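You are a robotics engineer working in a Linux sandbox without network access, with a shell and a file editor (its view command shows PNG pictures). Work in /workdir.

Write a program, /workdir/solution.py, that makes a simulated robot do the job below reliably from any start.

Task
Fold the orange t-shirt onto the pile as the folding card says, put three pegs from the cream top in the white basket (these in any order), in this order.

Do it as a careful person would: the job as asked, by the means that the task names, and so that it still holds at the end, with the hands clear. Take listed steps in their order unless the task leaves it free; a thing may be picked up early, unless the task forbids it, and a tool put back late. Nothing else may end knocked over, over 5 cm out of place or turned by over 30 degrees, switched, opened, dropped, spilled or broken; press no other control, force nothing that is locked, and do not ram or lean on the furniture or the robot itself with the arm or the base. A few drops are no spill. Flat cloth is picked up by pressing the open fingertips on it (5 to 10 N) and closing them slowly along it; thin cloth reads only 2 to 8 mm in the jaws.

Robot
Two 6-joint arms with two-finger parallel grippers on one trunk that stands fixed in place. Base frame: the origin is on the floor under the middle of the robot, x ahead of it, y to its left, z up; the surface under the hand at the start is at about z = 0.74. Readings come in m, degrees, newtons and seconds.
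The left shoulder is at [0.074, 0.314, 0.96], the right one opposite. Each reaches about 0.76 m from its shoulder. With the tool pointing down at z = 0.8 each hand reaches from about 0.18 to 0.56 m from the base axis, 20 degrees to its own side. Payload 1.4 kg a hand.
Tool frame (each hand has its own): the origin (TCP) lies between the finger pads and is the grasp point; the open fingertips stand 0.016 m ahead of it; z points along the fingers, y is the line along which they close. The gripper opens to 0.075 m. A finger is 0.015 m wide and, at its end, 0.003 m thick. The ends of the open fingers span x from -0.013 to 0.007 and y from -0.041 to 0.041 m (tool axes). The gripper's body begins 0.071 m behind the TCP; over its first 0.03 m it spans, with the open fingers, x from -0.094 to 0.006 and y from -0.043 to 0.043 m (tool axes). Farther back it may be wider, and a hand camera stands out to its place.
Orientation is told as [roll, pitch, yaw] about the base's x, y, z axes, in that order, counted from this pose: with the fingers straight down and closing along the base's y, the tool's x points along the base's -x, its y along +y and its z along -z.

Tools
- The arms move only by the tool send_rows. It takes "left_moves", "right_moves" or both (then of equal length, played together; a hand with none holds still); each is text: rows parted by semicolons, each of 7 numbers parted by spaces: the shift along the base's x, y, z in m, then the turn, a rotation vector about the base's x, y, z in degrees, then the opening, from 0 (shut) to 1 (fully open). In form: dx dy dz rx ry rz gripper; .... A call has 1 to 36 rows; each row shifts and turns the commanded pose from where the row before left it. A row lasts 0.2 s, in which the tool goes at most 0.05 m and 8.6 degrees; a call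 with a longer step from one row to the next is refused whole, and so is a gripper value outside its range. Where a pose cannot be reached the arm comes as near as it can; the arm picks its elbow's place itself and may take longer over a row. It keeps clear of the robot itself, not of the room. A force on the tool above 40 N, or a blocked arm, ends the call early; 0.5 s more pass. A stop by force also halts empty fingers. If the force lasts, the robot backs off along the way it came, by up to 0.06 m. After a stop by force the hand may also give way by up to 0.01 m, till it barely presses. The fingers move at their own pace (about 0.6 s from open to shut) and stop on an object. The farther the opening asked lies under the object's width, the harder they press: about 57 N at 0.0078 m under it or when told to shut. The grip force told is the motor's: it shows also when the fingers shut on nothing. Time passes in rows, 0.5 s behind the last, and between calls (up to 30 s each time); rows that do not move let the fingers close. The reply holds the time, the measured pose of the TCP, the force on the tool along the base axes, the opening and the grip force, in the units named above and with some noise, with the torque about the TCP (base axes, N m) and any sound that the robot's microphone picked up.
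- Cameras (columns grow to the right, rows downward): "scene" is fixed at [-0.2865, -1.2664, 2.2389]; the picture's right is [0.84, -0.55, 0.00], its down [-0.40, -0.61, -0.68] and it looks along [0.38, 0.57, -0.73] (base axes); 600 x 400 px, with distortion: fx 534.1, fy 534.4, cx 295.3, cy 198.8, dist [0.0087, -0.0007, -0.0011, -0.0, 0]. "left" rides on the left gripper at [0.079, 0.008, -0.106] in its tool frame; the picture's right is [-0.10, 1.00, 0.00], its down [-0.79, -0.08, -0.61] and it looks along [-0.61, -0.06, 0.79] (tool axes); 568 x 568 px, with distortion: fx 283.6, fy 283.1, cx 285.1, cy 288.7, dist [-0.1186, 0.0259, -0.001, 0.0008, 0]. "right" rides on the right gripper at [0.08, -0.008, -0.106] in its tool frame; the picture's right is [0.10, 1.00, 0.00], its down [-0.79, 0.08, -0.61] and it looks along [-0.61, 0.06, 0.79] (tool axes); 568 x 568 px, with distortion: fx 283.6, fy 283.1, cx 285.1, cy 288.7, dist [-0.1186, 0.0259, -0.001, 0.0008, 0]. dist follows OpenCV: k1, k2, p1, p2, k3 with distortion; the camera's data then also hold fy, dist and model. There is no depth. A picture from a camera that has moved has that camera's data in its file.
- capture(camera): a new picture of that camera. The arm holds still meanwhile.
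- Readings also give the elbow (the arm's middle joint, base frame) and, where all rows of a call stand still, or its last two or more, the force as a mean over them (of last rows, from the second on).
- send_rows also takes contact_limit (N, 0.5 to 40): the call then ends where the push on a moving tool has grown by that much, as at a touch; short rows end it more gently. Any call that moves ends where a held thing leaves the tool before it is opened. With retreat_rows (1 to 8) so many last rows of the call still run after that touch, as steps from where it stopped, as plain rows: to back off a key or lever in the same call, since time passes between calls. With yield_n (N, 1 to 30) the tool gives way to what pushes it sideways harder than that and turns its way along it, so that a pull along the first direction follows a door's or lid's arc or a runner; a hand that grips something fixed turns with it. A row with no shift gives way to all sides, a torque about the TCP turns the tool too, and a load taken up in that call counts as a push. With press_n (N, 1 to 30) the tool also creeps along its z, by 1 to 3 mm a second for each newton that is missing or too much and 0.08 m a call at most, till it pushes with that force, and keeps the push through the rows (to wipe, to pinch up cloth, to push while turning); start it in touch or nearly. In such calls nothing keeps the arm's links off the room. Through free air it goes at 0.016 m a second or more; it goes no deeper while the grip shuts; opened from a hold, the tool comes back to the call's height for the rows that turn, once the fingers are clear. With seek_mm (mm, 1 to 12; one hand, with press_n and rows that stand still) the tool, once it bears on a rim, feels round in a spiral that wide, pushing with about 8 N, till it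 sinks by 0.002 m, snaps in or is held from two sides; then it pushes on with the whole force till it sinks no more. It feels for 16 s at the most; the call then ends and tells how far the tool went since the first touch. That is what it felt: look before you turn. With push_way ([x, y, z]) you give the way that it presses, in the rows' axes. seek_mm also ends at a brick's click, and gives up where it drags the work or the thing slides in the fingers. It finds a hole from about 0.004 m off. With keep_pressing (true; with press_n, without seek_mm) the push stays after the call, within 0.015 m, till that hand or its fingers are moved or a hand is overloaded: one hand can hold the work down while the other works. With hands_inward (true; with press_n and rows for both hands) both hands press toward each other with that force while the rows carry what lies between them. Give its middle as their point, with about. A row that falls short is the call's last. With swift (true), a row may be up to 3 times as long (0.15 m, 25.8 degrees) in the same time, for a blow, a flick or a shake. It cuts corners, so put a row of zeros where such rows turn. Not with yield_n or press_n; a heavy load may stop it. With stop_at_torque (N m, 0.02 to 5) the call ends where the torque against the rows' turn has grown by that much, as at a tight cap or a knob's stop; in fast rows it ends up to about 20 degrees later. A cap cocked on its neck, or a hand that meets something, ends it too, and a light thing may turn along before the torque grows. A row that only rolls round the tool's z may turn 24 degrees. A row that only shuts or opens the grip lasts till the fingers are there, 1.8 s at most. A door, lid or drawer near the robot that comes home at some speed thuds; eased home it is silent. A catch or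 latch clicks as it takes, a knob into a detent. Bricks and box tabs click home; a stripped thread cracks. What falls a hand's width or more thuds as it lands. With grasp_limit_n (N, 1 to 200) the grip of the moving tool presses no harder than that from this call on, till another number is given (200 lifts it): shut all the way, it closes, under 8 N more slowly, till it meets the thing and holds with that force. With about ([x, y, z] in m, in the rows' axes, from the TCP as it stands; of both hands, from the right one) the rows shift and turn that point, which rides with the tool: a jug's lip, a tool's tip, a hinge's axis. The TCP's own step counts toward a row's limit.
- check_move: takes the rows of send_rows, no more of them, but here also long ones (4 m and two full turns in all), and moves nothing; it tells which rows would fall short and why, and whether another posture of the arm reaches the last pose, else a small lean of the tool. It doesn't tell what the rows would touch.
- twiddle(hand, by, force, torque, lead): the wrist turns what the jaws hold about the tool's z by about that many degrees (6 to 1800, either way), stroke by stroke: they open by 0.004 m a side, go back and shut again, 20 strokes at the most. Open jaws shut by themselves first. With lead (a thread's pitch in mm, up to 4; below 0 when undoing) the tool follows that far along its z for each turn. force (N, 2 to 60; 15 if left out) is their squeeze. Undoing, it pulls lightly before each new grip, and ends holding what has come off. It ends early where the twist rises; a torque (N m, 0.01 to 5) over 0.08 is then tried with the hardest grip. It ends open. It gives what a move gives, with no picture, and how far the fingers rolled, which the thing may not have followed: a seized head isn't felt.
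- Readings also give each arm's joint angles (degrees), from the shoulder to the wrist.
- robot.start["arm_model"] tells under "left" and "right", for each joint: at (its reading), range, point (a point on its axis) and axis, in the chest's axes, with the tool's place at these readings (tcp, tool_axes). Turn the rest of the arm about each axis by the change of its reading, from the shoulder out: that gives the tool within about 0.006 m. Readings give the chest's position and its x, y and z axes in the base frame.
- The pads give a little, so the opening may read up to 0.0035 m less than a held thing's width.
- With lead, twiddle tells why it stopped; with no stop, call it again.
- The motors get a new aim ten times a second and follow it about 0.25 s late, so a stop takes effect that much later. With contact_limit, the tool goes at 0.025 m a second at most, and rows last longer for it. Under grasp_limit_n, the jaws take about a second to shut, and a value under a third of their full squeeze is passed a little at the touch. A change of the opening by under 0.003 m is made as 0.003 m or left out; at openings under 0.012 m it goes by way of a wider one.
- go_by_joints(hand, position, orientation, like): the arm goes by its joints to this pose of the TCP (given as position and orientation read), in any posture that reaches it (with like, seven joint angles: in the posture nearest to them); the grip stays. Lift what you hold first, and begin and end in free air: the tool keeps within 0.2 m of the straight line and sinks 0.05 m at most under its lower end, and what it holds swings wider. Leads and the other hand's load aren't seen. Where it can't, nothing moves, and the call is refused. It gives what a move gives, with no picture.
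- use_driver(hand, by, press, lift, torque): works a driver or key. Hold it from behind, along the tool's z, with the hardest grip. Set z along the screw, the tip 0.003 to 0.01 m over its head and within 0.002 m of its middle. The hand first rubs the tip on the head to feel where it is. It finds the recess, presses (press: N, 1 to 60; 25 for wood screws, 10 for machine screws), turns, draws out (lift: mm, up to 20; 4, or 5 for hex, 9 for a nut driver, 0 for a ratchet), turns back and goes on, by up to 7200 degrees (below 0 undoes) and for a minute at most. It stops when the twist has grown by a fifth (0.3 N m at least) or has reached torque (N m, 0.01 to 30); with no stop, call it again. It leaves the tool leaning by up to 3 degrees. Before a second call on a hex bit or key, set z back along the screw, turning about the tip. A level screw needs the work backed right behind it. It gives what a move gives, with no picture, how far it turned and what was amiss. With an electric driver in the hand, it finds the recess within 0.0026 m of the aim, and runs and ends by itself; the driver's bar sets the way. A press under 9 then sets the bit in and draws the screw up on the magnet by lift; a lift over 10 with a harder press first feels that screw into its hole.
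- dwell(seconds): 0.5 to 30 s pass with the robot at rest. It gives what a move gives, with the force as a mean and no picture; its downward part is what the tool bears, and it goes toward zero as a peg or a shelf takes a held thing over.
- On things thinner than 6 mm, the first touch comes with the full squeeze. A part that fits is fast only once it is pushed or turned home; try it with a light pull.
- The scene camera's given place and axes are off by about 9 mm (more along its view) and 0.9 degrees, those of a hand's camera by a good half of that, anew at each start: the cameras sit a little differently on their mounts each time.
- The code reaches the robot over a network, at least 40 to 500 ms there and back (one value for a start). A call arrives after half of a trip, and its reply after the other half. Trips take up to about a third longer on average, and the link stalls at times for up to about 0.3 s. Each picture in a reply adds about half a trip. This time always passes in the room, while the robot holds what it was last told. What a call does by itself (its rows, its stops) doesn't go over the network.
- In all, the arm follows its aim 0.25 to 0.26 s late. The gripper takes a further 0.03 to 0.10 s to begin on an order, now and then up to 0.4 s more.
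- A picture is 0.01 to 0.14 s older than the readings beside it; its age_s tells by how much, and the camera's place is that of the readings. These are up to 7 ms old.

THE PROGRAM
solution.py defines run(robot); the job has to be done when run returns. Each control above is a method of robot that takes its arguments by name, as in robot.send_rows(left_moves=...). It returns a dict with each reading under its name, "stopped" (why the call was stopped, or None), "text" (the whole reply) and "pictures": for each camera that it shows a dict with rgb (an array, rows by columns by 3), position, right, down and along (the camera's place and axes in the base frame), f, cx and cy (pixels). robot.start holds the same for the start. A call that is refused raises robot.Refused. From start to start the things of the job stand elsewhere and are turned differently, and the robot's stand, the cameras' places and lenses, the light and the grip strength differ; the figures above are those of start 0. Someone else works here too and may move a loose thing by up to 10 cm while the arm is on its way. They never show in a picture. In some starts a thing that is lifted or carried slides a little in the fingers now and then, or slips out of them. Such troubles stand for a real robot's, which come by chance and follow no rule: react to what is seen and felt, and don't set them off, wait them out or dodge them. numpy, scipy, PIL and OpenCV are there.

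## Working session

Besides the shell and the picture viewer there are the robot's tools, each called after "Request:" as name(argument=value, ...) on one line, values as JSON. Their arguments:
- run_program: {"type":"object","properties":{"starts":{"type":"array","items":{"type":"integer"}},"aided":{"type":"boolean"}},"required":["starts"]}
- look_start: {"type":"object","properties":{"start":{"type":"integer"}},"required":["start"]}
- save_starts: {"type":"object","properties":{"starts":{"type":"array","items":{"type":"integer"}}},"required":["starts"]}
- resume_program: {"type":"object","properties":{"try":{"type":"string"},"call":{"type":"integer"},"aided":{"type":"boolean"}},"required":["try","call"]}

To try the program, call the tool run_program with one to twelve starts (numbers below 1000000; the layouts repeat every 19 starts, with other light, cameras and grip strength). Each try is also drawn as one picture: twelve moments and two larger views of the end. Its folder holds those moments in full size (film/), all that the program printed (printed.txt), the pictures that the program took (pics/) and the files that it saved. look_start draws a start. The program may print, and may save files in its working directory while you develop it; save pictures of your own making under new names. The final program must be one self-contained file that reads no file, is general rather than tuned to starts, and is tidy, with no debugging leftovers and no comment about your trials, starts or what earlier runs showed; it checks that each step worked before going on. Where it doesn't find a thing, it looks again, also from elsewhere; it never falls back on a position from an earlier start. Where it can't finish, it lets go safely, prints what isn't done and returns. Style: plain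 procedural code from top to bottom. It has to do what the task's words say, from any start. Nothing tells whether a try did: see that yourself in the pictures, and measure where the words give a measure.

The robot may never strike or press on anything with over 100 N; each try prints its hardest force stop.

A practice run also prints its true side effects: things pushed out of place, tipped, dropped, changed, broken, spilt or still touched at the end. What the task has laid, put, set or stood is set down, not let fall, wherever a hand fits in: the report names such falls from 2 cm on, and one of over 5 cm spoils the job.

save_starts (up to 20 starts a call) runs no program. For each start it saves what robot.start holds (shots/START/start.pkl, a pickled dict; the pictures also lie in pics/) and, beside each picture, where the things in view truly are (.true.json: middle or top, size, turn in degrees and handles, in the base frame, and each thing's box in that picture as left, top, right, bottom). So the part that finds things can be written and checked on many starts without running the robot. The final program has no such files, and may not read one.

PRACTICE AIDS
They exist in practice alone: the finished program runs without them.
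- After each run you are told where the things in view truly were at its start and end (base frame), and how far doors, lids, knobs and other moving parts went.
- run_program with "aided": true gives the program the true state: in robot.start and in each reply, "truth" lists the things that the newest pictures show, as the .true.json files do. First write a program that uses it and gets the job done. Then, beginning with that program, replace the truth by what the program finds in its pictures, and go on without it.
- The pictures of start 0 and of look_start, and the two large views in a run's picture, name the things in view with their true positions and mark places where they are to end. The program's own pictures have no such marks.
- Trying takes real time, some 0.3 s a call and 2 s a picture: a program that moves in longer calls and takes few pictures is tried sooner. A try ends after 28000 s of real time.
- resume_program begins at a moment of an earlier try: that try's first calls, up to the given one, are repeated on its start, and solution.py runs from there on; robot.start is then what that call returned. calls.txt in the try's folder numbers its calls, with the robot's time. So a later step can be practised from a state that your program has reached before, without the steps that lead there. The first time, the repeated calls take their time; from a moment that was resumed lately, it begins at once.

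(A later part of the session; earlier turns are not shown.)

```bash
cd /workdir && cat xfer.py pegs.py
```

```text
# ---------------------------------------------------------------- onto the pile

def print_patches(view, packet, z):
    """The coloured patches of the print on a folded shirt, each as u and v in its frame and the number of its colour."""
    points = grid(packet, (0.01, 0.16), (-0.13, 0.13), 0.0015)
    r, g, b = np.moveaxis(sample(view, smooth(view), points, z), -1, 0)
    kinds = (b > 0.55 * r) * (1 + (g > 0.8 * r) + (g > 1.2 * r))
    patches = []
    for kind in (1, 2, 3):
        mask = cv2.morphologyEx((kinds == kind).astype(np.uint8), cv2.MORPH_OPEN, np.ones((3, 3), np.uint8))
        _, labels, stats, _ = cv2.connectedComponentsWithStats(mask)
        patches += [np.r_[to_frame(packet, points[labels == label]).mean(0), kind]
                    for label, (left, top, width, height, area) in enumerate(stats[1:], 1)
                    if 35 < area < 300 and min(left, top) > 0 and left + width < mask.shape[1] and top + height < mask.shape[0]]
    return np.array(patches).reshape(-1, 3)


def measure_packet(job, packet):
    """The folded shirt's frame, from the middle of its fold toward its collar, how far out its right edge lies, and its print."""
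    views = overview(job, to_world(packet, PACKET_MIDDLE))
    fitted, agreeing = track(views, packet, PACKET, np.array([True, False, True, True]), PACKET_HEIGHTS)
    left, right = (fold_line(views, fitted, side, 0.2, PACKET_HEIGHTS) for side in (1, -1))
    patches = np.vstack([print_patches(view, fitted, TABLE + 0.02) for view in views])
    say("PACKET", fitted, (fitted - packet) * 1000, agreeing, left([0, 0.2]), right([0, 0.2]), len(patches))
    if len(patches) < 4:
        raise Trouble("the t-shirt has not folded with its print on top")
    return fitted, right(PACKET_MIDDLE[0]), patches


def trailing(packet, goal):
    """Frames through which the packet trails, right side first, from the one frame to the other."""
    axle = np.array([PACKET_MIDDLE[0], TRAIL])
    a, b = to_world(packet, axle), to_world(goal, axle)
    span = np.linalg.norm(b - a)
    points = np.array([a, a + span / 3 * heading(packet[2] - np.pi / 2), b - span / 3 * heading(goal[2] - np.pi / 2), b])
    frames = []
    for share in np.linspace(0, 1, int(span / 0.02) + 2):
        p = points
        while len(p) > 2:
            p = (1 - share) * p[:-1] + share * p[1:]
        angle = bearing(p[1] - p[0]) + np.pi / 2
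        frames.append(np.r_[(1 - share) * p[0] + share * p[1] - to_world(np.array([0, 0, angle]), axle), angle])
    return frames


def lining_up_place(job, packet, goal):
    """A place that both hands reach, from which a gentle curve leads onto the pile."""
    home, best = to_world(packet, PACKET_MIDDLE), (np.inf, None)
    points = filled(PACKET)
    for distance in np.arange(0.34, 0.66, 0.03):
        for bend in np.arange(-0.6, 0.61, 0.1):
            middle = to_world(goal, PACKET_MIDDLE) + distance * heading(goal[2] + np.pi / 2 + bend / 2)
            frame = frame_at(middle, goal[2] + bend, PACKET_MIDDLE)
            cost = 0.25 * abs(bend) / distance + 1.5 * np.linalg.norm(middle - home) + 0.5 * abs(wrap(frame[2] - packet[2]))
            if cost < best[0]:
                cost += max(crowding(job, things_on_table(job)[1:], to_world(between, points)) for between in trailing(frame, goal)[:-8:3])
                cost += strain(job, side_by_side(frame, PACKET_MIDDLE[0], CLOTH))
                best = min(best, (cost, frame), key=lambda pair: pair[0])
    say("lining up", best[0], best[1], (best[1] - packet) * 1000, "bend", wrap(best[1][2] - goal[2]), "distance", np.linalg.norm(best[1][:2] - goal[:2]))
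    return best[1]


def line_up(job, packet, goal):
    place = lining_up_place(job, packet, goal)
    slide(job, {hand: ([PACKET_MIDDLE[0], SIDE[hand] * 0.066], packet[2] - SIDE[hand] * np.pi / 2, 0.45) for hand in HANDS},
          frames_between(packet, place, PACKET_MIDDLE), CLOTH + 0.004, 0.06, 0.06)
    return place


def towing_lean(job, spot, packet, goal):
    """How far the fingers have to lean ahead to reach this spot of the packet, here and on the pile."""
    stations = ((packet, CLOTH), (packet, CLOTH + 0.06), (goal, PILE_TOP), (goal, PILE_TOP + 0.06))
    return next((lean for lean in np.arange(0, 0.5, 0.04) if all(
        reaches(job, "right", at(to_world(frame, spot), z), tool_axes(frame[2], lean), 0.07) for frame, z in stations)), 0.5)


def side_grasp(packet, right_edge, lean, attempt):
    """A pinch of all layers at the packet's right edge, where it trails straight behind the hand."""
    opening = 0.04 + 0.003 * attempt
    spot = [VAR["tow u"] + 0.015 * lean, -right_edge - 0.005 + opening / 2]
    axes = rolled(tool_axes(packet[2], lean), heading(packet[2] + np.pi / 2), 0.12)
    return to_world(packet, spot), axes, opening


def look_at_pile(job, height=0.34):
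    out = bearing(job["pile"][:2] - job["right"]["base"])
    return look_at(job, "right", job["pile"][:2], out + np.clip(job["pile"][2] - out, -0.35, 0.35), height)


def measure_pile(job, packet):
    """Looks at the pile again. Its edges show the lowest shirt, its print the top one, and its turn is taken between them."""
    for height in (0.34, 0.34, 0.4):
        view = look_at_pile(job, height)
        found, seen = find_shape([view], orange_votes, PILE, range(-45, 46, 5), TABLE + 0.025, to_world(packet, PACKET))
        pile, agreeing = track([view], found, PILE, heights=PILE_HEIGHTS)
        patches = print_patches(view, on_pile(pile), PILE_TOP)
        say("PILE", pile, (pile - job["pile"]) * 1000, agreeing, (pile - true_pile(job)) * 1000, seen, len(patches), len(patches) > 3 and np.polyfit(patches[:, 1], patches[:, 0], 1))
        if len(patches) > 3:
            pile[2] -= 0.6 * np.clip(np.polyfit(patches[:, 1], patches[:, 0], 1)[0], -0.1, 0.1)
        if seen > 0.4:
            moved, job["pile"] = np.linalg.norm(pile[:2] - job["pile"][:2]), pile
            if moved < 0.04:
                return
    raise Trouble("the pile is not to be seen")


def on_pile(pile):
    """The frame of a packet that lies square on the pile."""
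    return np.r_[to_world(pile, [-0.112, 0]), pile[2]]


def tow(job, packet, right_edge):
    """Takes the packet by the middle of its right side, draws it up onto the pile and lays that side down.

    Tells whether the pinch held when it was first lifted; if not, the packet still lies about where it lay.
    """
    hand, lift = "right", VAR["lift"]
    goal = np.r_[to_world(on_pile(job["pile"]), [0, -SPRING_BACK]), job["pile"][2]]
    lean = towing_lean(job, [PACKET_MIDDLE[0], 0.015 - right_edge], packet, goal)
    say("tow lean", lean)
    xy = pinch(job, [hand], lambda _, attempt: side_grasp(packet, right_edge, lean, attempt), 0.0048, CLOTH + 0.002, 0.06)[hand][0]
    spot = to_frame(packet, xy)

    def pose(frame, short, z, grip=0.0):
        return within_reach(job, hand, at(to_world(frame, spot + [0, short]), z), tool_axes(frame[2], lean), 0.9) + (grip,)

    frames = trailing(packet, np.r_[to_world(goal, [0, 0.55 * lift]), goal[2]])
    path = [pose(frame, 0, min(TABLE + 0.02 * i, PILE_TOP + lift)) for i, frame in enumerate(frames[1:], 1)]
    carry(job, {hand: path[:3]})
    if not holding(job, [hand], 0.002):
        put_down(job, hand, CLOTH + 0.015)
        return False
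    carry(job, {hand: path[3:] + path[-1:]})
    say("towed", *miss(job, [hand]))
    trim(job, [hand], np.array([0.7, 0.7, 0.3]))
    snap(job, "tow", "right")
    start = to_frame(goal, job[hand]["goal"][0])[1] - spot[1]
    carry(job, {hand: [pose(goal, start * (1 - share), PILE_TOP + lift - share * (lift - 0.012)) for share in np.linspace(0, 1, 7)[1:]]})
    say("laid", *miss(job, [hand]))
    if not holding(job, [hand]):
        raise Trouble("the folded t-shirt has slipped out of the fingers")
    carry(job, {hand: [pose(goal, -d, PILE_TOP + z, grip) for d, z, grip in (
        (0, 0.012, 0.2), (0.002, 0.014, 0.4), (0.004, 0.016, 0.55), (0.008, 0.018, 0.55), (0.014, 0.03, 0.55), (0.016, 0.07, 0.55))]})
    return True


def pat(job, hand, frame, spots, floor):
    """Presses the cloth down with the open fingertips at these spots of the frame."""
    legs = []
    for spot in spots:
        tip, axes = within_reach(job, hand, at(to_world(frame, spot), floor), tool_axes(frame[2]))
        above = within_reach(job, hand, tip + 0.055 * UP, axes) + (0.7,)
        legs += [(FAST, {hand: above}), (0.02, {hand: (tip, axes, 0.7)}), (FAST, {}), (FAST, {hand: above})]
    move(job, *legs)


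def packet_on_pile(job, patches):
    """Where the packet lies on the pile, judged by the patches of its print."""
    goal = on_pile(job["pile"])
    for height in (0.34, 0.4):
        now = print_patches(look_at_pile(job, height), goal, PILE_TOP + 0.018)
        if len(now) < 3:
            continue
        middle, change = np.r_[patches[:, :2].mean(0), 0], np.zeros(3)
        for near in (0.04, 0.02, 0.01, 0.006):
            placed = to_world(middle + change, patches[:, :2] - middle[:2])
            gaps = np.linalg.norm(placed[:, None] - now[:, :2], axis=-1) + (patches[:, 2:] != now[:, 2])
            weight, lever = 1 / (1 + (gaps.min(1) / near) ** 2), placed - (middle + change)[:2]
            slope = np.vstack([np.c_[weight, 0 * weight, -weight * lever[:, 1]], np.c_[0 * weight, weight, weight * lever[:, 0]]])
            change += np.linalg.lstsq(slope, ((now[gaps.argmin(1), :2] - placed).T * weight).ravel(), rcond=None)[0]
        say("print gaps", gaps.min(1) * 1000)
        if np.median(gaps.min(1)) < 0.015:
            return np.r_[to_world(goal, to_world(middle + change, -middle[:2])), goal[2] + change[2]]
    raise Trouble("the t-shirt does not lie on the pile with its print on top")


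def square_up(job, patches):
    """Presses on the packet and shifts and turns it till it lies square on the pile; tells whether it does."""
    goal = on_pile(job["pile"])
    for attempt in range(4):
        packet = packet_on_pile(job, patches)
        off = np.abs(to_frame(goal, to_world(packet, PACKET)) - PACKET).max()
        say("SQUARE", round(off * 1000), (to_frame(goal, to_world(packet, PACKET_MIDDLE)) - PACKET_MIDDLE) * 1000, (packet[2] - goal[2]) * 1000, "true", true_on_pile(), "pile", (true_pile(job) - job["pile"]) * 1000)
        if off < VAR["off"] + 0.002 * attempt or attempt == 3:
            return off < 0.02
        yaw = steady_yaw(job, "right", PACKET_MIDDLE, packet, goal)
        slide(job, {"right": (PACKET_MIDDLE, yaw, 0.0)}, frames_between(packet, goal, PACKET_MIDDLE), PILE_TOP + VAR["twist z"], 0.072, 0.05)


def lay_on_pile(job, packet):
    """Lines the packet up beside the pile, tows it onto the pile, pats it flat and squares it up."""
    stage("packet")
    packet = measure_packet(job, packet)[0]
    mark(job, "half", shirt=packet)
    packet = line_up(job, packet, on_pile(job["pile"]))
    for _ in range(3):
        stage("staged")
        packet, right_edge, patches = measure_packet(job, packet)
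        mark(job, "staged", shirt=packet)
        stage("pile")
        park(job, ["left"])
        measure_pile(job, packet)
        if tow(job, packet, right_edge):
            break
    else:
        raise Trouble("the folded t-shirt slips out of the fingers")
    stage("done")  # dev
    look_at_pile(job)  # dev
    mark(job, "done", pile=job["pile"])
    pat(job, "right", job["pile"], [[0, -0.05], [0, 0], [0, 0.05], [-0.075, 0.045], [-0.075, -0.045], [0.07, -0.045], [0.07, 0.045]],
        PILE_TOP + 0.002)
    stage("patted")
    mark(job, "patted", pile=job["pile"])
    try:
        if not square_up(job, patches):
            print("Not done well: the t-shirt does not lie square on the pile.")
    except Trouble as trouble:
        say("TROUBLE", trouble)


# ---------------------------------------------------------------- the pegs

def hand_points(tip, axes, opening):
    """Points on the fingers, the gripper's body and its camera."""
    fingers = [[x, side * (opening / 2 + 0.004 + 0.2 * back), -back] for back in np.arange(0, 0.085, 0.012)
               for x in (-0.013 - 0.3 * back, 0.007) for side in (-1, 1)]
    body = [[x, y, -0.087] for x in np.linspace(-0.094, 0.006, 6) for y in (-0.048, 0, 0.048)]
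    camera = [[x, y, -0.1] for x in (0.04, 0.06, 0.08, 0.104) for y in (-0.026, 0, 0.026)]
    return tip + np.array(fingers + body + camera) @ axes.T


def boxes_around(job, peg=None):
    """All that stands on the table but this peg, as (frame, half length and half width, top)."""
    basket, (length, width) = job["basket"], BASKET[1] - 0.005
    walls = [(np.r_[to_world(basket, middle), basket[2]], np.array(half), BASKET_RIM) for side in (-1, 1)
             for middle, half in (([side * length, 0], [0.006, width]), ([0, side * width], [length, 0.006]))]
    return (walls + [(job["pile"], PILE[1] + 0.01, PILE_TOP + 0.045)] + [thing + (TABLE + 0.03,) for thing in job["others"]]
            + [(other, PEG, TABLE + 0.016) for other in job["pegs"] if other is not peg])


def room_for(boxes, points):
    return min(np.c_[np.abs(to_frame(frame, points)) - half, points[:, 2] - top].max(1).min() for frame, half, top in boxes)


def peg_grasp(job, hand, peg):
    """The pose that takes the peg by its sides, keeping off its neighbours and off whatever stands beyond it."""
    boxes, best = boxes_around(job, peg), (np.inf, None)
    far = np.linalg.norm(job["basket"][:2] - job["left"]["base"])
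    later_lean = np.clip(4 * (far - 0.52), 0, 0.7) if hand == "left" else 0.0
    ways = [(0.6 * abs(lean - later_lean) + 3 * abs(roll) + 1.2 * abs(skew) + 25 * abs(along), yaw + skew, lean, roll, along)
            for yaw in (peg[2], peg[2] + np.pi) for skew in (0, -0.25, 0.25, -0.5, 0.5) for lean in np.arange(-0.6, 0.71, 0.1)
            for roll in np.arange(-0.3, 0.31, 0.1) for along in (0, -0.015, 0.015)]
    for cost, yaw, lean, roll, along in sorted(ways):
        tip, axes = at(to_world(peg, [along, 0]), TABLE + 0.001), tool_axes(yaw, lean, roll)
        if cost < best[0] and reaches(job, hand, tip, axes, 0.09) and reaches(job, hand, tip + 0.04 * UP, axes):
            points = hand_points(tip, axes, PEG_OPENING)
            beyond = np.maximum((points - tip)[:, :2] * [1, SIDE[hand]], 0).max(0)
            outermost = [peg[0] > 0.42, SIDE[hand] * (peg[1] - to_world(job["first"], MIDDLE)[1]) > 0.5]
            cost += 80 * max(0.0, 0.01 - room_for(boxes, points)) + 15 * np.maximum(beyond - 0.05, 0) @ outermost
            best = min(best, (cost, (tip, axes)), key=lambda pair: pair[0])
    say("peg grasp", hand, peg, best[0])
    if best[1] is None:
        raise Trouble("a peg is out of reach")
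    return best[1]


def over(job, hand, tip, axes, height):
    return within_reach(job, hand, at(tip, TABLE + height), axes, 0.8)


def still_there(job, hand, peg):
    """Looks at the peg from where the hand is, notes its place and tells whether it lies about as was thought."""
    view = look(job, hand)
    keep(view, tag="peg")
    seen = [frame for frame, half in blue_things(view) if 0.018 < half[0] < 0.052 and half[1] < 0.022
            and not in_basket(job, frame) and np.linalg.norm(frame[:2] - peg[:2]) < 0.16]
    if not seen:
        say("peg not seen")
        return False
    found = min(seen, key=lambda frame: np.linalg.norm(frame[:2] - peg[:2]))
    change = np.r_[found[:2] - peg[:2], wrap(found[2] - peg[2], np.pi)]
    say("peg seen", found, change * 1000)
    peg += change
    return np.linalg.norm(change[:2]) < 0.02 and abs(change[2]) < 0.25


def approach_peg(job, hand, peg):
    """Brings the open fingers low over the peg, looking at it on the way; returns the pose that takes it."""
    for _ in range(4):
        travel(job, {hand: over(job, hand, *peg_grasp(job, hand, peg), 0.11) + (PEG_OPENING / FULL_OPEN,)})
        if still_there(job, hand, peg):
            (tip, axes), before = peg_grasp(job, hand, peg), peg.copy()
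            travel(job, {hand: over(job, hand, tip, axes, 0.08) + (PEG_OPENING / FULL_OPEN,)})
            move(job, (0.03, {hand: over(job, hand, tip, axes, 0.04) + (None,)}))
            if still_there(job, hand, peg):
                return tip + at(peg - before, lowest_corner(axes, PEG_OPENING)), axes
            lift_off(job, [hand], 0.07)
    raise Trouble("a peg is not where it was")


def pick_peg(job, hand, peg):
    """Takes the peg and lifts it; returns its outline in the tool's axes."""
    feel_down(job, hand, *approach_peg(job, hand, peg), PEG_OPENING / FULL_OPEN)
    tip, axes = job[hand]["goal"]
    if abs(axes[2, 1]) > 0.08:
        play(job, {hand: [(tip - abs(axes[2, 1]) * (PEG_OPENING - opening) * 0.7 * UP, axes, opening / FULL_OPEN)
                          for opening in (0.034, 0.026)]})
    shut(job, [hand], 30)
    tip, axes = true_pose(job, hand)
    say("peg held", job["reply"][hand + "_width"], job["reply"][hand + "_gripper_force"], *miss(job, [hand]))
    if not 0.006 < job["reply"][hand + "_width"] < 0.024:
        raise Trouble("the fingers missed a peg")
    move(job, (0.025, {hand: over(job, hand, tip, axes, 0.04) + (0.0,)}), (FAST, {hand: over(job, hand, tip, axes, 0.11) + (0.0,)}))
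    job["pegs"] = [other for other in job["pegs"] if other is not peg]
    frame, level = np.r_[tip[:2], bearing(axes[:, 1]) - np.pi / 2], tip[2] - lowest_corner(axes, 2 * PEG[1])
    outline = np.array([at(to_world(frame, [u, v]), level) for u in np.linspace(-PEG[0], PEG[0], 7) for v in (-PEG[1], PEG[1])])
    return (outline - tip) @ axes


def in_basket(job, peg):
    return clearance([(job["basket"], BASKET[1])], peg[None, :2]) < 0


def leaning_to(job, hand, tip, axes):
    """The axes leaned away from the arm's base just enough to reach this place; None if that is not enough."""
    across = np.cross(at(unit(tip[:2] - job[hand]["base"]), 0), UP)
    leaned = (turn(lean * across) @ axes for lean in np.arange(0, 0.91, 0.05))
    return next((axes for axes in leaned if reaches(job, hand, tip, axes, 0.07)), None)


def resting_pose(job, hand, outline, spots, floor):
    """The pose that lets the held peg down most gently at one of the spots, with the hand clear of all else."""
    boxes, best = boxes_around(job), (np.inf, None)
    normal = np.linalg.svd(outline - outline.mean(0))[2][2]
    level = turn(np.arccos(abs(normal[2])) * unit(np.cross(normal * -np.sign(normal[2]), [0, 0, -1])))
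    for rank, spot in enumerate(spots):
        for swing in (0, 0.4, -0.4, 0.8, -0.8, 1.2, -1.2, 1.55, -1.55):
            cost, yaw = 0.0015 * rank + 0.05 * abs(swing), bearing(spot - job[hand]["base"]) + swing
            axes = leaning_to(job, hand, at(spot, floor), tool_axes(yaw) @ level) if cost < best[0] else None
            if axes is None:
                continue
            peg, fingers = at(spot, 0) + outline @ axes.T, hand_points(at(spot, 0), axes, 0.03)
            points = np.vstack([fingers, peg * [1, 1, 0]])
            z = max([floor + 0.001 - peg[:, 2].mean(), TABLE - fingers[:, 2].min()]
                    + [top + 0.003 - np.min(points[np.all(np.abs(to_frame(frame, points)) < half + 0.013, axis=1), 2], initial=1)
                       for frame, half, top in boxes])
            drop = z + peg[:, 2].mean() - floor
            if drop < 0.035:
                best = min(best, (cost + 30 * drop + 8 * np.ptp(peg[:, 2]), (at(spot, z), axes), drop, np.ptp(peg[:, 2])), key=lambda pair: pair[0])
    say("resting", hand, best[0], best[1] and (best[1][0], "drop", round(best[2] * 1000), "tilt", round(best[3] * 1000), "lean", round(np.degrees(np.arccos(-best[1][1][2, 2]))), "yaw", round(np.degrees(bearing(best[1][1][:, 1])) - 90)))
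    return best[1]


def check_held(job, hand):
    if not holding(job, [hand], 0.005):
        raise Trouble("a peg has slipped out of the fingers")


def set_down(job, hand, outline, tip, axes):
    """Lowers the held peg toward this pose till it rests, lets go and rises; returns the peg's frame."""
    check_held(job, hand)
    feel_down(job, hand, tip, axes, 0.0)
    check_held(job, hand)
    play(job, {hand: [job[hand]["goal"] + (grip,) for grip in (0.25, 0.4, 0.4)]})
    say("set down", (true_pose(job, hand)[0] - tip) * 1000)
    move(job, (0.025, {hand: over(job, hand, tip, axes, 0.06) + (0.4,)}), (FAST, {hand: over(job, hand, tip, axes, 0.12) + (0.4,)}))
    job["pegs"].append(np.r_[tip[:2], bearing(axes @ (outline[-1] - outline[1]))])
    return job["pegs"][-1]


def basket_spots(job, hand):
    spots = grid(job["basket"], (-0.06, 0.061), (-0.072, 0.073), 0.012).reshape(-1, 2)
    return sorted(spots, key=lambda spot: np.linalg.norm(spot - job["basket"][:2]) + 0.3 * np.linalg.norm(spot - job[hand]["base"]))


def put_in_basket(job, hand, outline):
    """Takes the held peg over the basket, makes sure that the basket is still there and lays the peg in it."""
    for _ in range(3):
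        pose = resting_pose(job, hand, outline, basket_spots(job, hand), BASKET_FLOOR)
        if pose is None:
            raise Trouble("the basket is out of reach")
        travel(job, {hand: over(job, hand, *pose, 0.12) + (0.0,)})
        check_held(job, hand)
        view = look(job, hand)
        keep(view, tag="basket")
        basket, seen = find_basket(job, [view])
        say("basket seen", basket, seen, (basket - job["basket"]) * 1000)
        if seen < 0.3 or np.linalg.norm(basket[:2] - job["basket"][:2]) < 0.025:
            break
        job["basket"] = basket
    set_down(job, hand, outline, *pose)


def park(job, hands):
    y = to_world(job["first"], MIDDLE)[1]
    travel(job, {hand: within_reach(job, hand, np.array([0.28, y / 2 + SIDE[hand] * 0.32, 0.98]), tool_axes(0.0)) + (1.0,) for hand in hands})


def hand_over(job, outline):
    """Lays the peg that the right hand holds on a free place that the left hand reaches."""
    things = things_on_table(job)
    spots = [np.array([x, y]) for x in np.arange(max(job["edge"] + 0.09, 0.3), 0.48, 0.03) for y in np.arange(-0.12, 0.13, 0.03)]
    spots.sort(key=lambda spot: max(np.linalg.norm(spot - job[hand]["base"]) for hand in HANDS)
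               + 5 * max(0.0, 0.11 - clearance(things, spot[None])))
    pose = resting_pose(job, "right", outline, spots[:6], TABLE)
    if pose is None:
        raise Trouble("there is no free place to hand a peg over")
    travel(job, {"right": over(job, "right", *pose, 0.11) + (0.0,)})
    peg = set_down(job, "right", outline, *pose)
    park(job, ["right"])
    return peg


def bring_peg(job, peg):
    """Brings one peg into the basket, from the right hand to the left by way of the table where need be."""
    if np.linalg.norm(peg[:2] - job["left"]["base"]) > max(0.55, np.linalg.norm(peg[:2] - job["right"]["base"])):
        park(job, ["left"])
        peg = hand_over(job, pick_peg(job, "right", peg))
    put_in_basket(job, "left", pick_peg(job, "left", peg))


def gather_pegs(job):
    """Brings pegs to the basket till three are in it and the pictures show no loose one."""
    laid = 0
    for round_ in range(7):
        stage("pegs")
        views = look_around(job, round_ // 2)
        basket, seen = find_basket(job, views)
        if seen > 0.3:
            job["basket"] = basket
        views.append(look_at(job, "left", job["basket"][:2], 0.0, 0.26))
        job["basket"], seen = find_basket(job, views)
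        job["pegs"], job["others"] = find_pegs(views)
        loose = [peg for peg in job["pegs"] if not in_basket(job, peg)]
        say("ROUND", round_, job["basket"], seen, job["pegs"], len(loose))
        if seen < 0.3:
            continue
        if not loose and max(laid, len(job["pegs"])) >= 3:
            return
        park(job, HANDS)
        for peg in sorted(loose, key=lambda peg: -peg[1]):
            try:
                bring_peg(job, peg)
                laid += 1
            except Trouble as trouble:
                print("Trying again:", trouble)
                say("TROUBLE", trouble, traceback.format_exc()[-900:])
                for hand in HANDS:
                    put_down(job, hand, TABLE)
                break
    raise Trouble("not all three pegs are in the basket")
```

```bash
cd /workdir && cat mock.py turn.py
```

```text
# kinematic mock: python3 mock.py startnumber...  (runs solution.py in /tmp/mock_startN)
import sys,os,pickle,copy,importlib.util,shutil
import core as C
from core import *
from lay import things,tframe
class Refused(Exception): pass
class Mock:
    Refused=Refused
    def __init__(s,n):
        s.start=pickle.load(open(f'/workdir/shots/{n%19}/start.pkl','rb')); os.chdir('/workdir'); s.things=things(n%19)
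        s.arm={h:make_arm(s.start,h) for h in HANDS}; s.pose={h:read_pose(s.start,h) for h in HANDS}; s.grip={h:1. for h in HANDS}; s.t=0
        s.cam={h:(s.pose[h][1].T@(np.array(p['position'])-s.pose[h][0]), s.pose[h][1].T@np.array([p['right'],p['down'],p['along']]).T) for h in HANDS for p in [s.start['pictures'][h]]}
        s.shirt=[tframe(t) for t in s.things if 'own_corners' in t][0]
        P=[t for t in s.things if 'folded' in t['name'] and t['centre'][2]>.76]
        if not P:
            x,y,a={1:(.443,-.593,-16),2:(.45,-.68,0),5:(.45,-.62,0)}[n%19]; P=[dict(name='folded orange t-shirt',centre=[x,y,.771],size=[.189,.229,.021],yaw=a-90)]; s.things+=P
        s.pile=np.r_[P[0]['centre'][:2],np.radians(P[0]['yaw']+90)]
        if not any(t['name']=='white basket' for t in s.things):
            x,y,a={1:(.684,.414,77),2:(.717,.04,-107),5:(.76,.244,2),9:(.714,.191,-161),10:(.737,.261,-5),12:(.774,.462,83)}[n%19]; s.things+=[dict(name='white basket',centre=[x,y,.765],size=[.195,.215,.05],yaw=a)]
        fr=lambda t:np.r_[t['centre'][:2],np.radians(t['yaw'])]; s.width=.006
        s.basket=[fr(t) for t in s.things if t['name']=='white basket'][0]; s.pegs=[fr(t) for t in s.things if t['name']=='peg']; s.trays=[(fr(t),np.array(t['size'][:2])/2) for t in s.things if 'tray' in t['name']]
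        while len(s.pegs)<3: s.pegs.append(np.array([.27,-.64,1.])); print('made up a peg')
        s.q={h:read_joints(s.start,h) for h in HANDS}; s.start['truth']=s.things
    def ik(s,h,pose):
        a=s.arm[h]; q,room=inverse(a,pose[0]+TIP*pose[1][:,2],pose[1]); q[3]-=WRIST_SAG*np.sin(np.sum((q-SQUARE_ARM)[1:4])); return q,room
    def reply(s,text=''):
        r={'t':round(s.t,1),'stopped':None,'text':text,'pictures':{}}
        for h in HANDS:
            q=np.zeros(7); q[JOINTS]=np.degrees(s.q[h]); p,a=forward(s.arm[h],s.q[h])[:2]
            r.update({h+'_position':list(np.round(p,4)),h+'_orientation':list(Rotation.from_matrix(a@DOWN).as_euler('xyz',degrees=True)),h+'_force':[0,0,max(0,(CLOTH-(p+TIP*a[:,2])[2])/(0.0062*np.linalg.norm(p[:2]-s.arm[h]['base'])))],h+'_width':max(s.width,s.grip[h]*.075),h+'_gripper_force':50,h+'_joint angles':list(q)})
        return r
    def send_rows(s,**kw):
        text=''
        for h in HANDS:
            if h+'_moves' not in kw: continue
            rows=np.array([[float(x) for x in r.split()] for r in kw[h+'_moves'].split(';')]); assert len(rows)<=36
            for i,r in enumerate(rows):
                assert np.linalg.norm(r[:3])<=.05 and np.linalg.norm(r[3:6])<=8.6 and 0<=r[6]<=1,r
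                s.pose[h]=(s.pose[h][0]+r[:3],turn(np.radians(r[3:6]))@s.pose[h][1]); s.grip[h]=r[6]
                q,room=s.ik(h,s.pose[h]); s.q[h]=q
                if room<-0.005: text+=f'\n{h} out of reach row {i} room {room:.3f} q {np.degrees(q).round()}'
        s.t+=.2*len(rows)+.5
        if text: print('  REACH',round(s.t,1),text.split('\n')[1])
        return s.reply(text)
    def capture(s,camera):
        p=dict(s.start['pictures'][camera])
        if camera in HANDS:
            t,a=forward(s.arm[camera],s.q[camera])[:2]; A=a@s.cam[camera][1]; p.update(position=t+a@s.cam[camera][0],right=A[:,0],down=A[:,1],along=A[:,2])
            t,a=true_forward(s.arm[camera],s.q[camera])[:2]; v=dict(p,place=t+a@s.cam[camera][0],axes=a@s.cam[camera][1])
            im=np.full((568,568,3),(170,165,150),np.uint8)
            P=to_world(s.shirt,np.vstack([np.linspace(a,b,20) for a,b in zip(OUTLINE,np.roll(OUTLINE,-1,0))])); px=project(v,np.c_[P,np.full(len(P),CLOTH)])
            if (px[:,0]>-999).sum()>2: cv2.fillPoly(im,[np.round(px[px[:,0]>-999]*8).astype(np.int32)],(200,120,20),shift=3)
            p['rgb']=im
        return {'pictures':{camera:p},'text':'','stopped':None}
for n in map(int,sys.argv[1:]):
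    m=Mock(n); d=f'/tmp/mock_start{n}'; shutil.rmtree(d,ignore_errors=True); os.makedirs(d); os.chdir(d)
    spec=importlib.util.spec_from_file_location('sol','/workdir/solution.py'); M=importlib.util.module_from_spec(spec); spec.loader.exec_module(M)
    if hasattr(M,'mock_patch'): M.mock_patch(m)
    worst={}
    def note(k,v):
        k=(M.STAGE[0],k); worst[k]=min(worst.get(k,9),v)
    def bones(arm,tip,axes):
        tcp,tool,P,D=true_forward(arm,inverse(arm,tip,axes)[0]); chain=[P[2],P[3],tcp-0.166*tool[:,2],tcp-0.08*tool[:,2]]
        return np.vstack([np.linspace(a,b,6) for a,b in zip(chain,chain[1:])]+[tcp+tool@[0.06,0,-0.106],tcp+tool@[-0.06,0,-0.09]])
    BODY=np.vstack([HAND_CORNERS,[[0.1,0,-0.09],[0.079,0.025,-0.09],[0.079,-0.025,-0.09]]])
    def spy(job,paths,_play=M.play,**k):
        for i in range(len(next(iter(paths.values())))):
            P={h:paths[h][i][:2] if h in paths else job[h]['goal'] for h in HANDS}
            a,b=(bones(job[h],*P[h]) for h in HANDS); note('arms',np.linalg.norm(a[:,None]-b,axis=-1).min()-0.135)
            for h in paths:
                pts=P[h][0]+(BODY-[0,0,TIP])@P[h][1].T; note('table',pts[:,2].min()-TABLE-.01); note('room',inverse(job[h],*P[h])[1]-0.02); note('body',body_gap(job,h,*P[h])+.013)
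                for t in m.things:
                    if t['name'] in('white basket','folding card','folded orange t-shirt'):
                        g=np.c_[np.abs(to_frame(np.r_[t['centre'][:2],np.radians(t['yaw'])],pts))-np.array(t['size'][:2])/2,pts[:,2]-t['centre'][2]-t['size'][2]/2]
                        note(t['name'][:8],g.max(1).min())
        return _play(job,paths,**k)
    M.play=spy
    if os.environ.get('PEGS'): M.BASE['cloth']=False
    import time; t0=time.time(); M.run(m); print('start',n,'t',round(m.t,1),'cpu',round(time.time()-t0),{f'{a}.{b}':round(v*1000) for (a,b),v in worst.items() if v<0.004},'SHORT',m.short)
    os.system("grep -hE '^('\"${G:-zzz}\"'|Trouble|TROUBLE|.*Error)' say.txt | cut -c1-170")
import sys,os,pickle,importlib.util
sys.path.insert(0,'/workdir'); os.chdir('/workdir')
from core import *
spec=importlib.util.spec_from_file_location('sol','/workdir/solution.py'); M=importlib.util.module_from_spec(spec); spec.loader.exec_module(M)
M.say=lambda *a:None
def bones(arm,tip,axes):
    tcp,tool,P,D=true_forward(arm,inverse(arm,tip,axes)[0])
    w=P[4]+D[4]*((P[5]-P[4])@D[4])
    return {'fore':(P[2],P[3]),'link':(P[3],w),'hand':(w,tcp-0.09*tool[:,2]),'body':(tcp+tool@[-0.06,0,-0.09],tcp+tool@[0,0,-0.09]),'cam':(tcp+tool@[0.08,0,-0.106],tcp+tool@[0.0,0,-0.15])}
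def dist(a,b):
    s=np.linspace(0,1,15)[:,None]; A=a[0]+s*(a[1]-a[0]);B=b[0]+s*(b[1]-b[0]); return np.linalg.norm(A[:,None]-B,axis=-1).min()
BODY=np.vstack([HAND_CORNERS,[[0.1,0,-0.09],[0.079,0.025,-0.09],[0.079,-0.025,-0.09]]])
J=[]
for n in range(19):
    job=pickle.load(open(f'/tmp/mock_start{n}/mark_far.pkl','rb')); strip=M.from_other_end(job[2]['shirt']); job=job[1]
    J.append((n,job,strip,pickle.load(open(f'/tmp/mock_start{n}/mark_turned.pkl','rb'))[2]['shirt']))
for u,v,ln,lf in eval(sys.argv[1]):
    print('u,v,near lean,far lean',u,v,ln,lf); out=[]
    for n,job,strip,goal in J:
        near,far=M.turning_hands(strip); w={'gap':(9,),'table':9,'short':0}
        holds={h:(s,M.steady_yaw(job,h,s,strip,goal),l) for h,s,l in ((near,[u,-SIDE[near]*v],ln),(far,M.hem_hold(job,strip,goal)[0],lf))}
        for frame in M.turning(strip,goal)[::-2]:
            B={}
            for h,(s,yaw,lean) in holds.items():
                want=at(to_world(frame,s),.744); tip,axes=M.within_reach(job,h,want,turn([-SIDE[h]*lean,0,0])@tool_axes(yaw+frame[2]-strip[2]),0.8)
                B[h]=bones(job[h],tip,axes); w['short']=max(w['short'],np.linalg.norm(tip-want)); w['table']=min(w['table'],(tip+(BODY-[0,0,TIP])@axes.T)[:,2].min()-TABLE)
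            w['gap']=min(w['gap'],min((dist(x,y),k[0]+m[0]) for k,x in B['left'].items() for m,y in B['right'].items()))
        out.append('%d%s:%d%s t%d s%d'%(n,near[0],w['gap'][0]*1000,w['gap'][1],w['table']*1000,w['short']*1000))
    print('   ',' | '.join(out))
```

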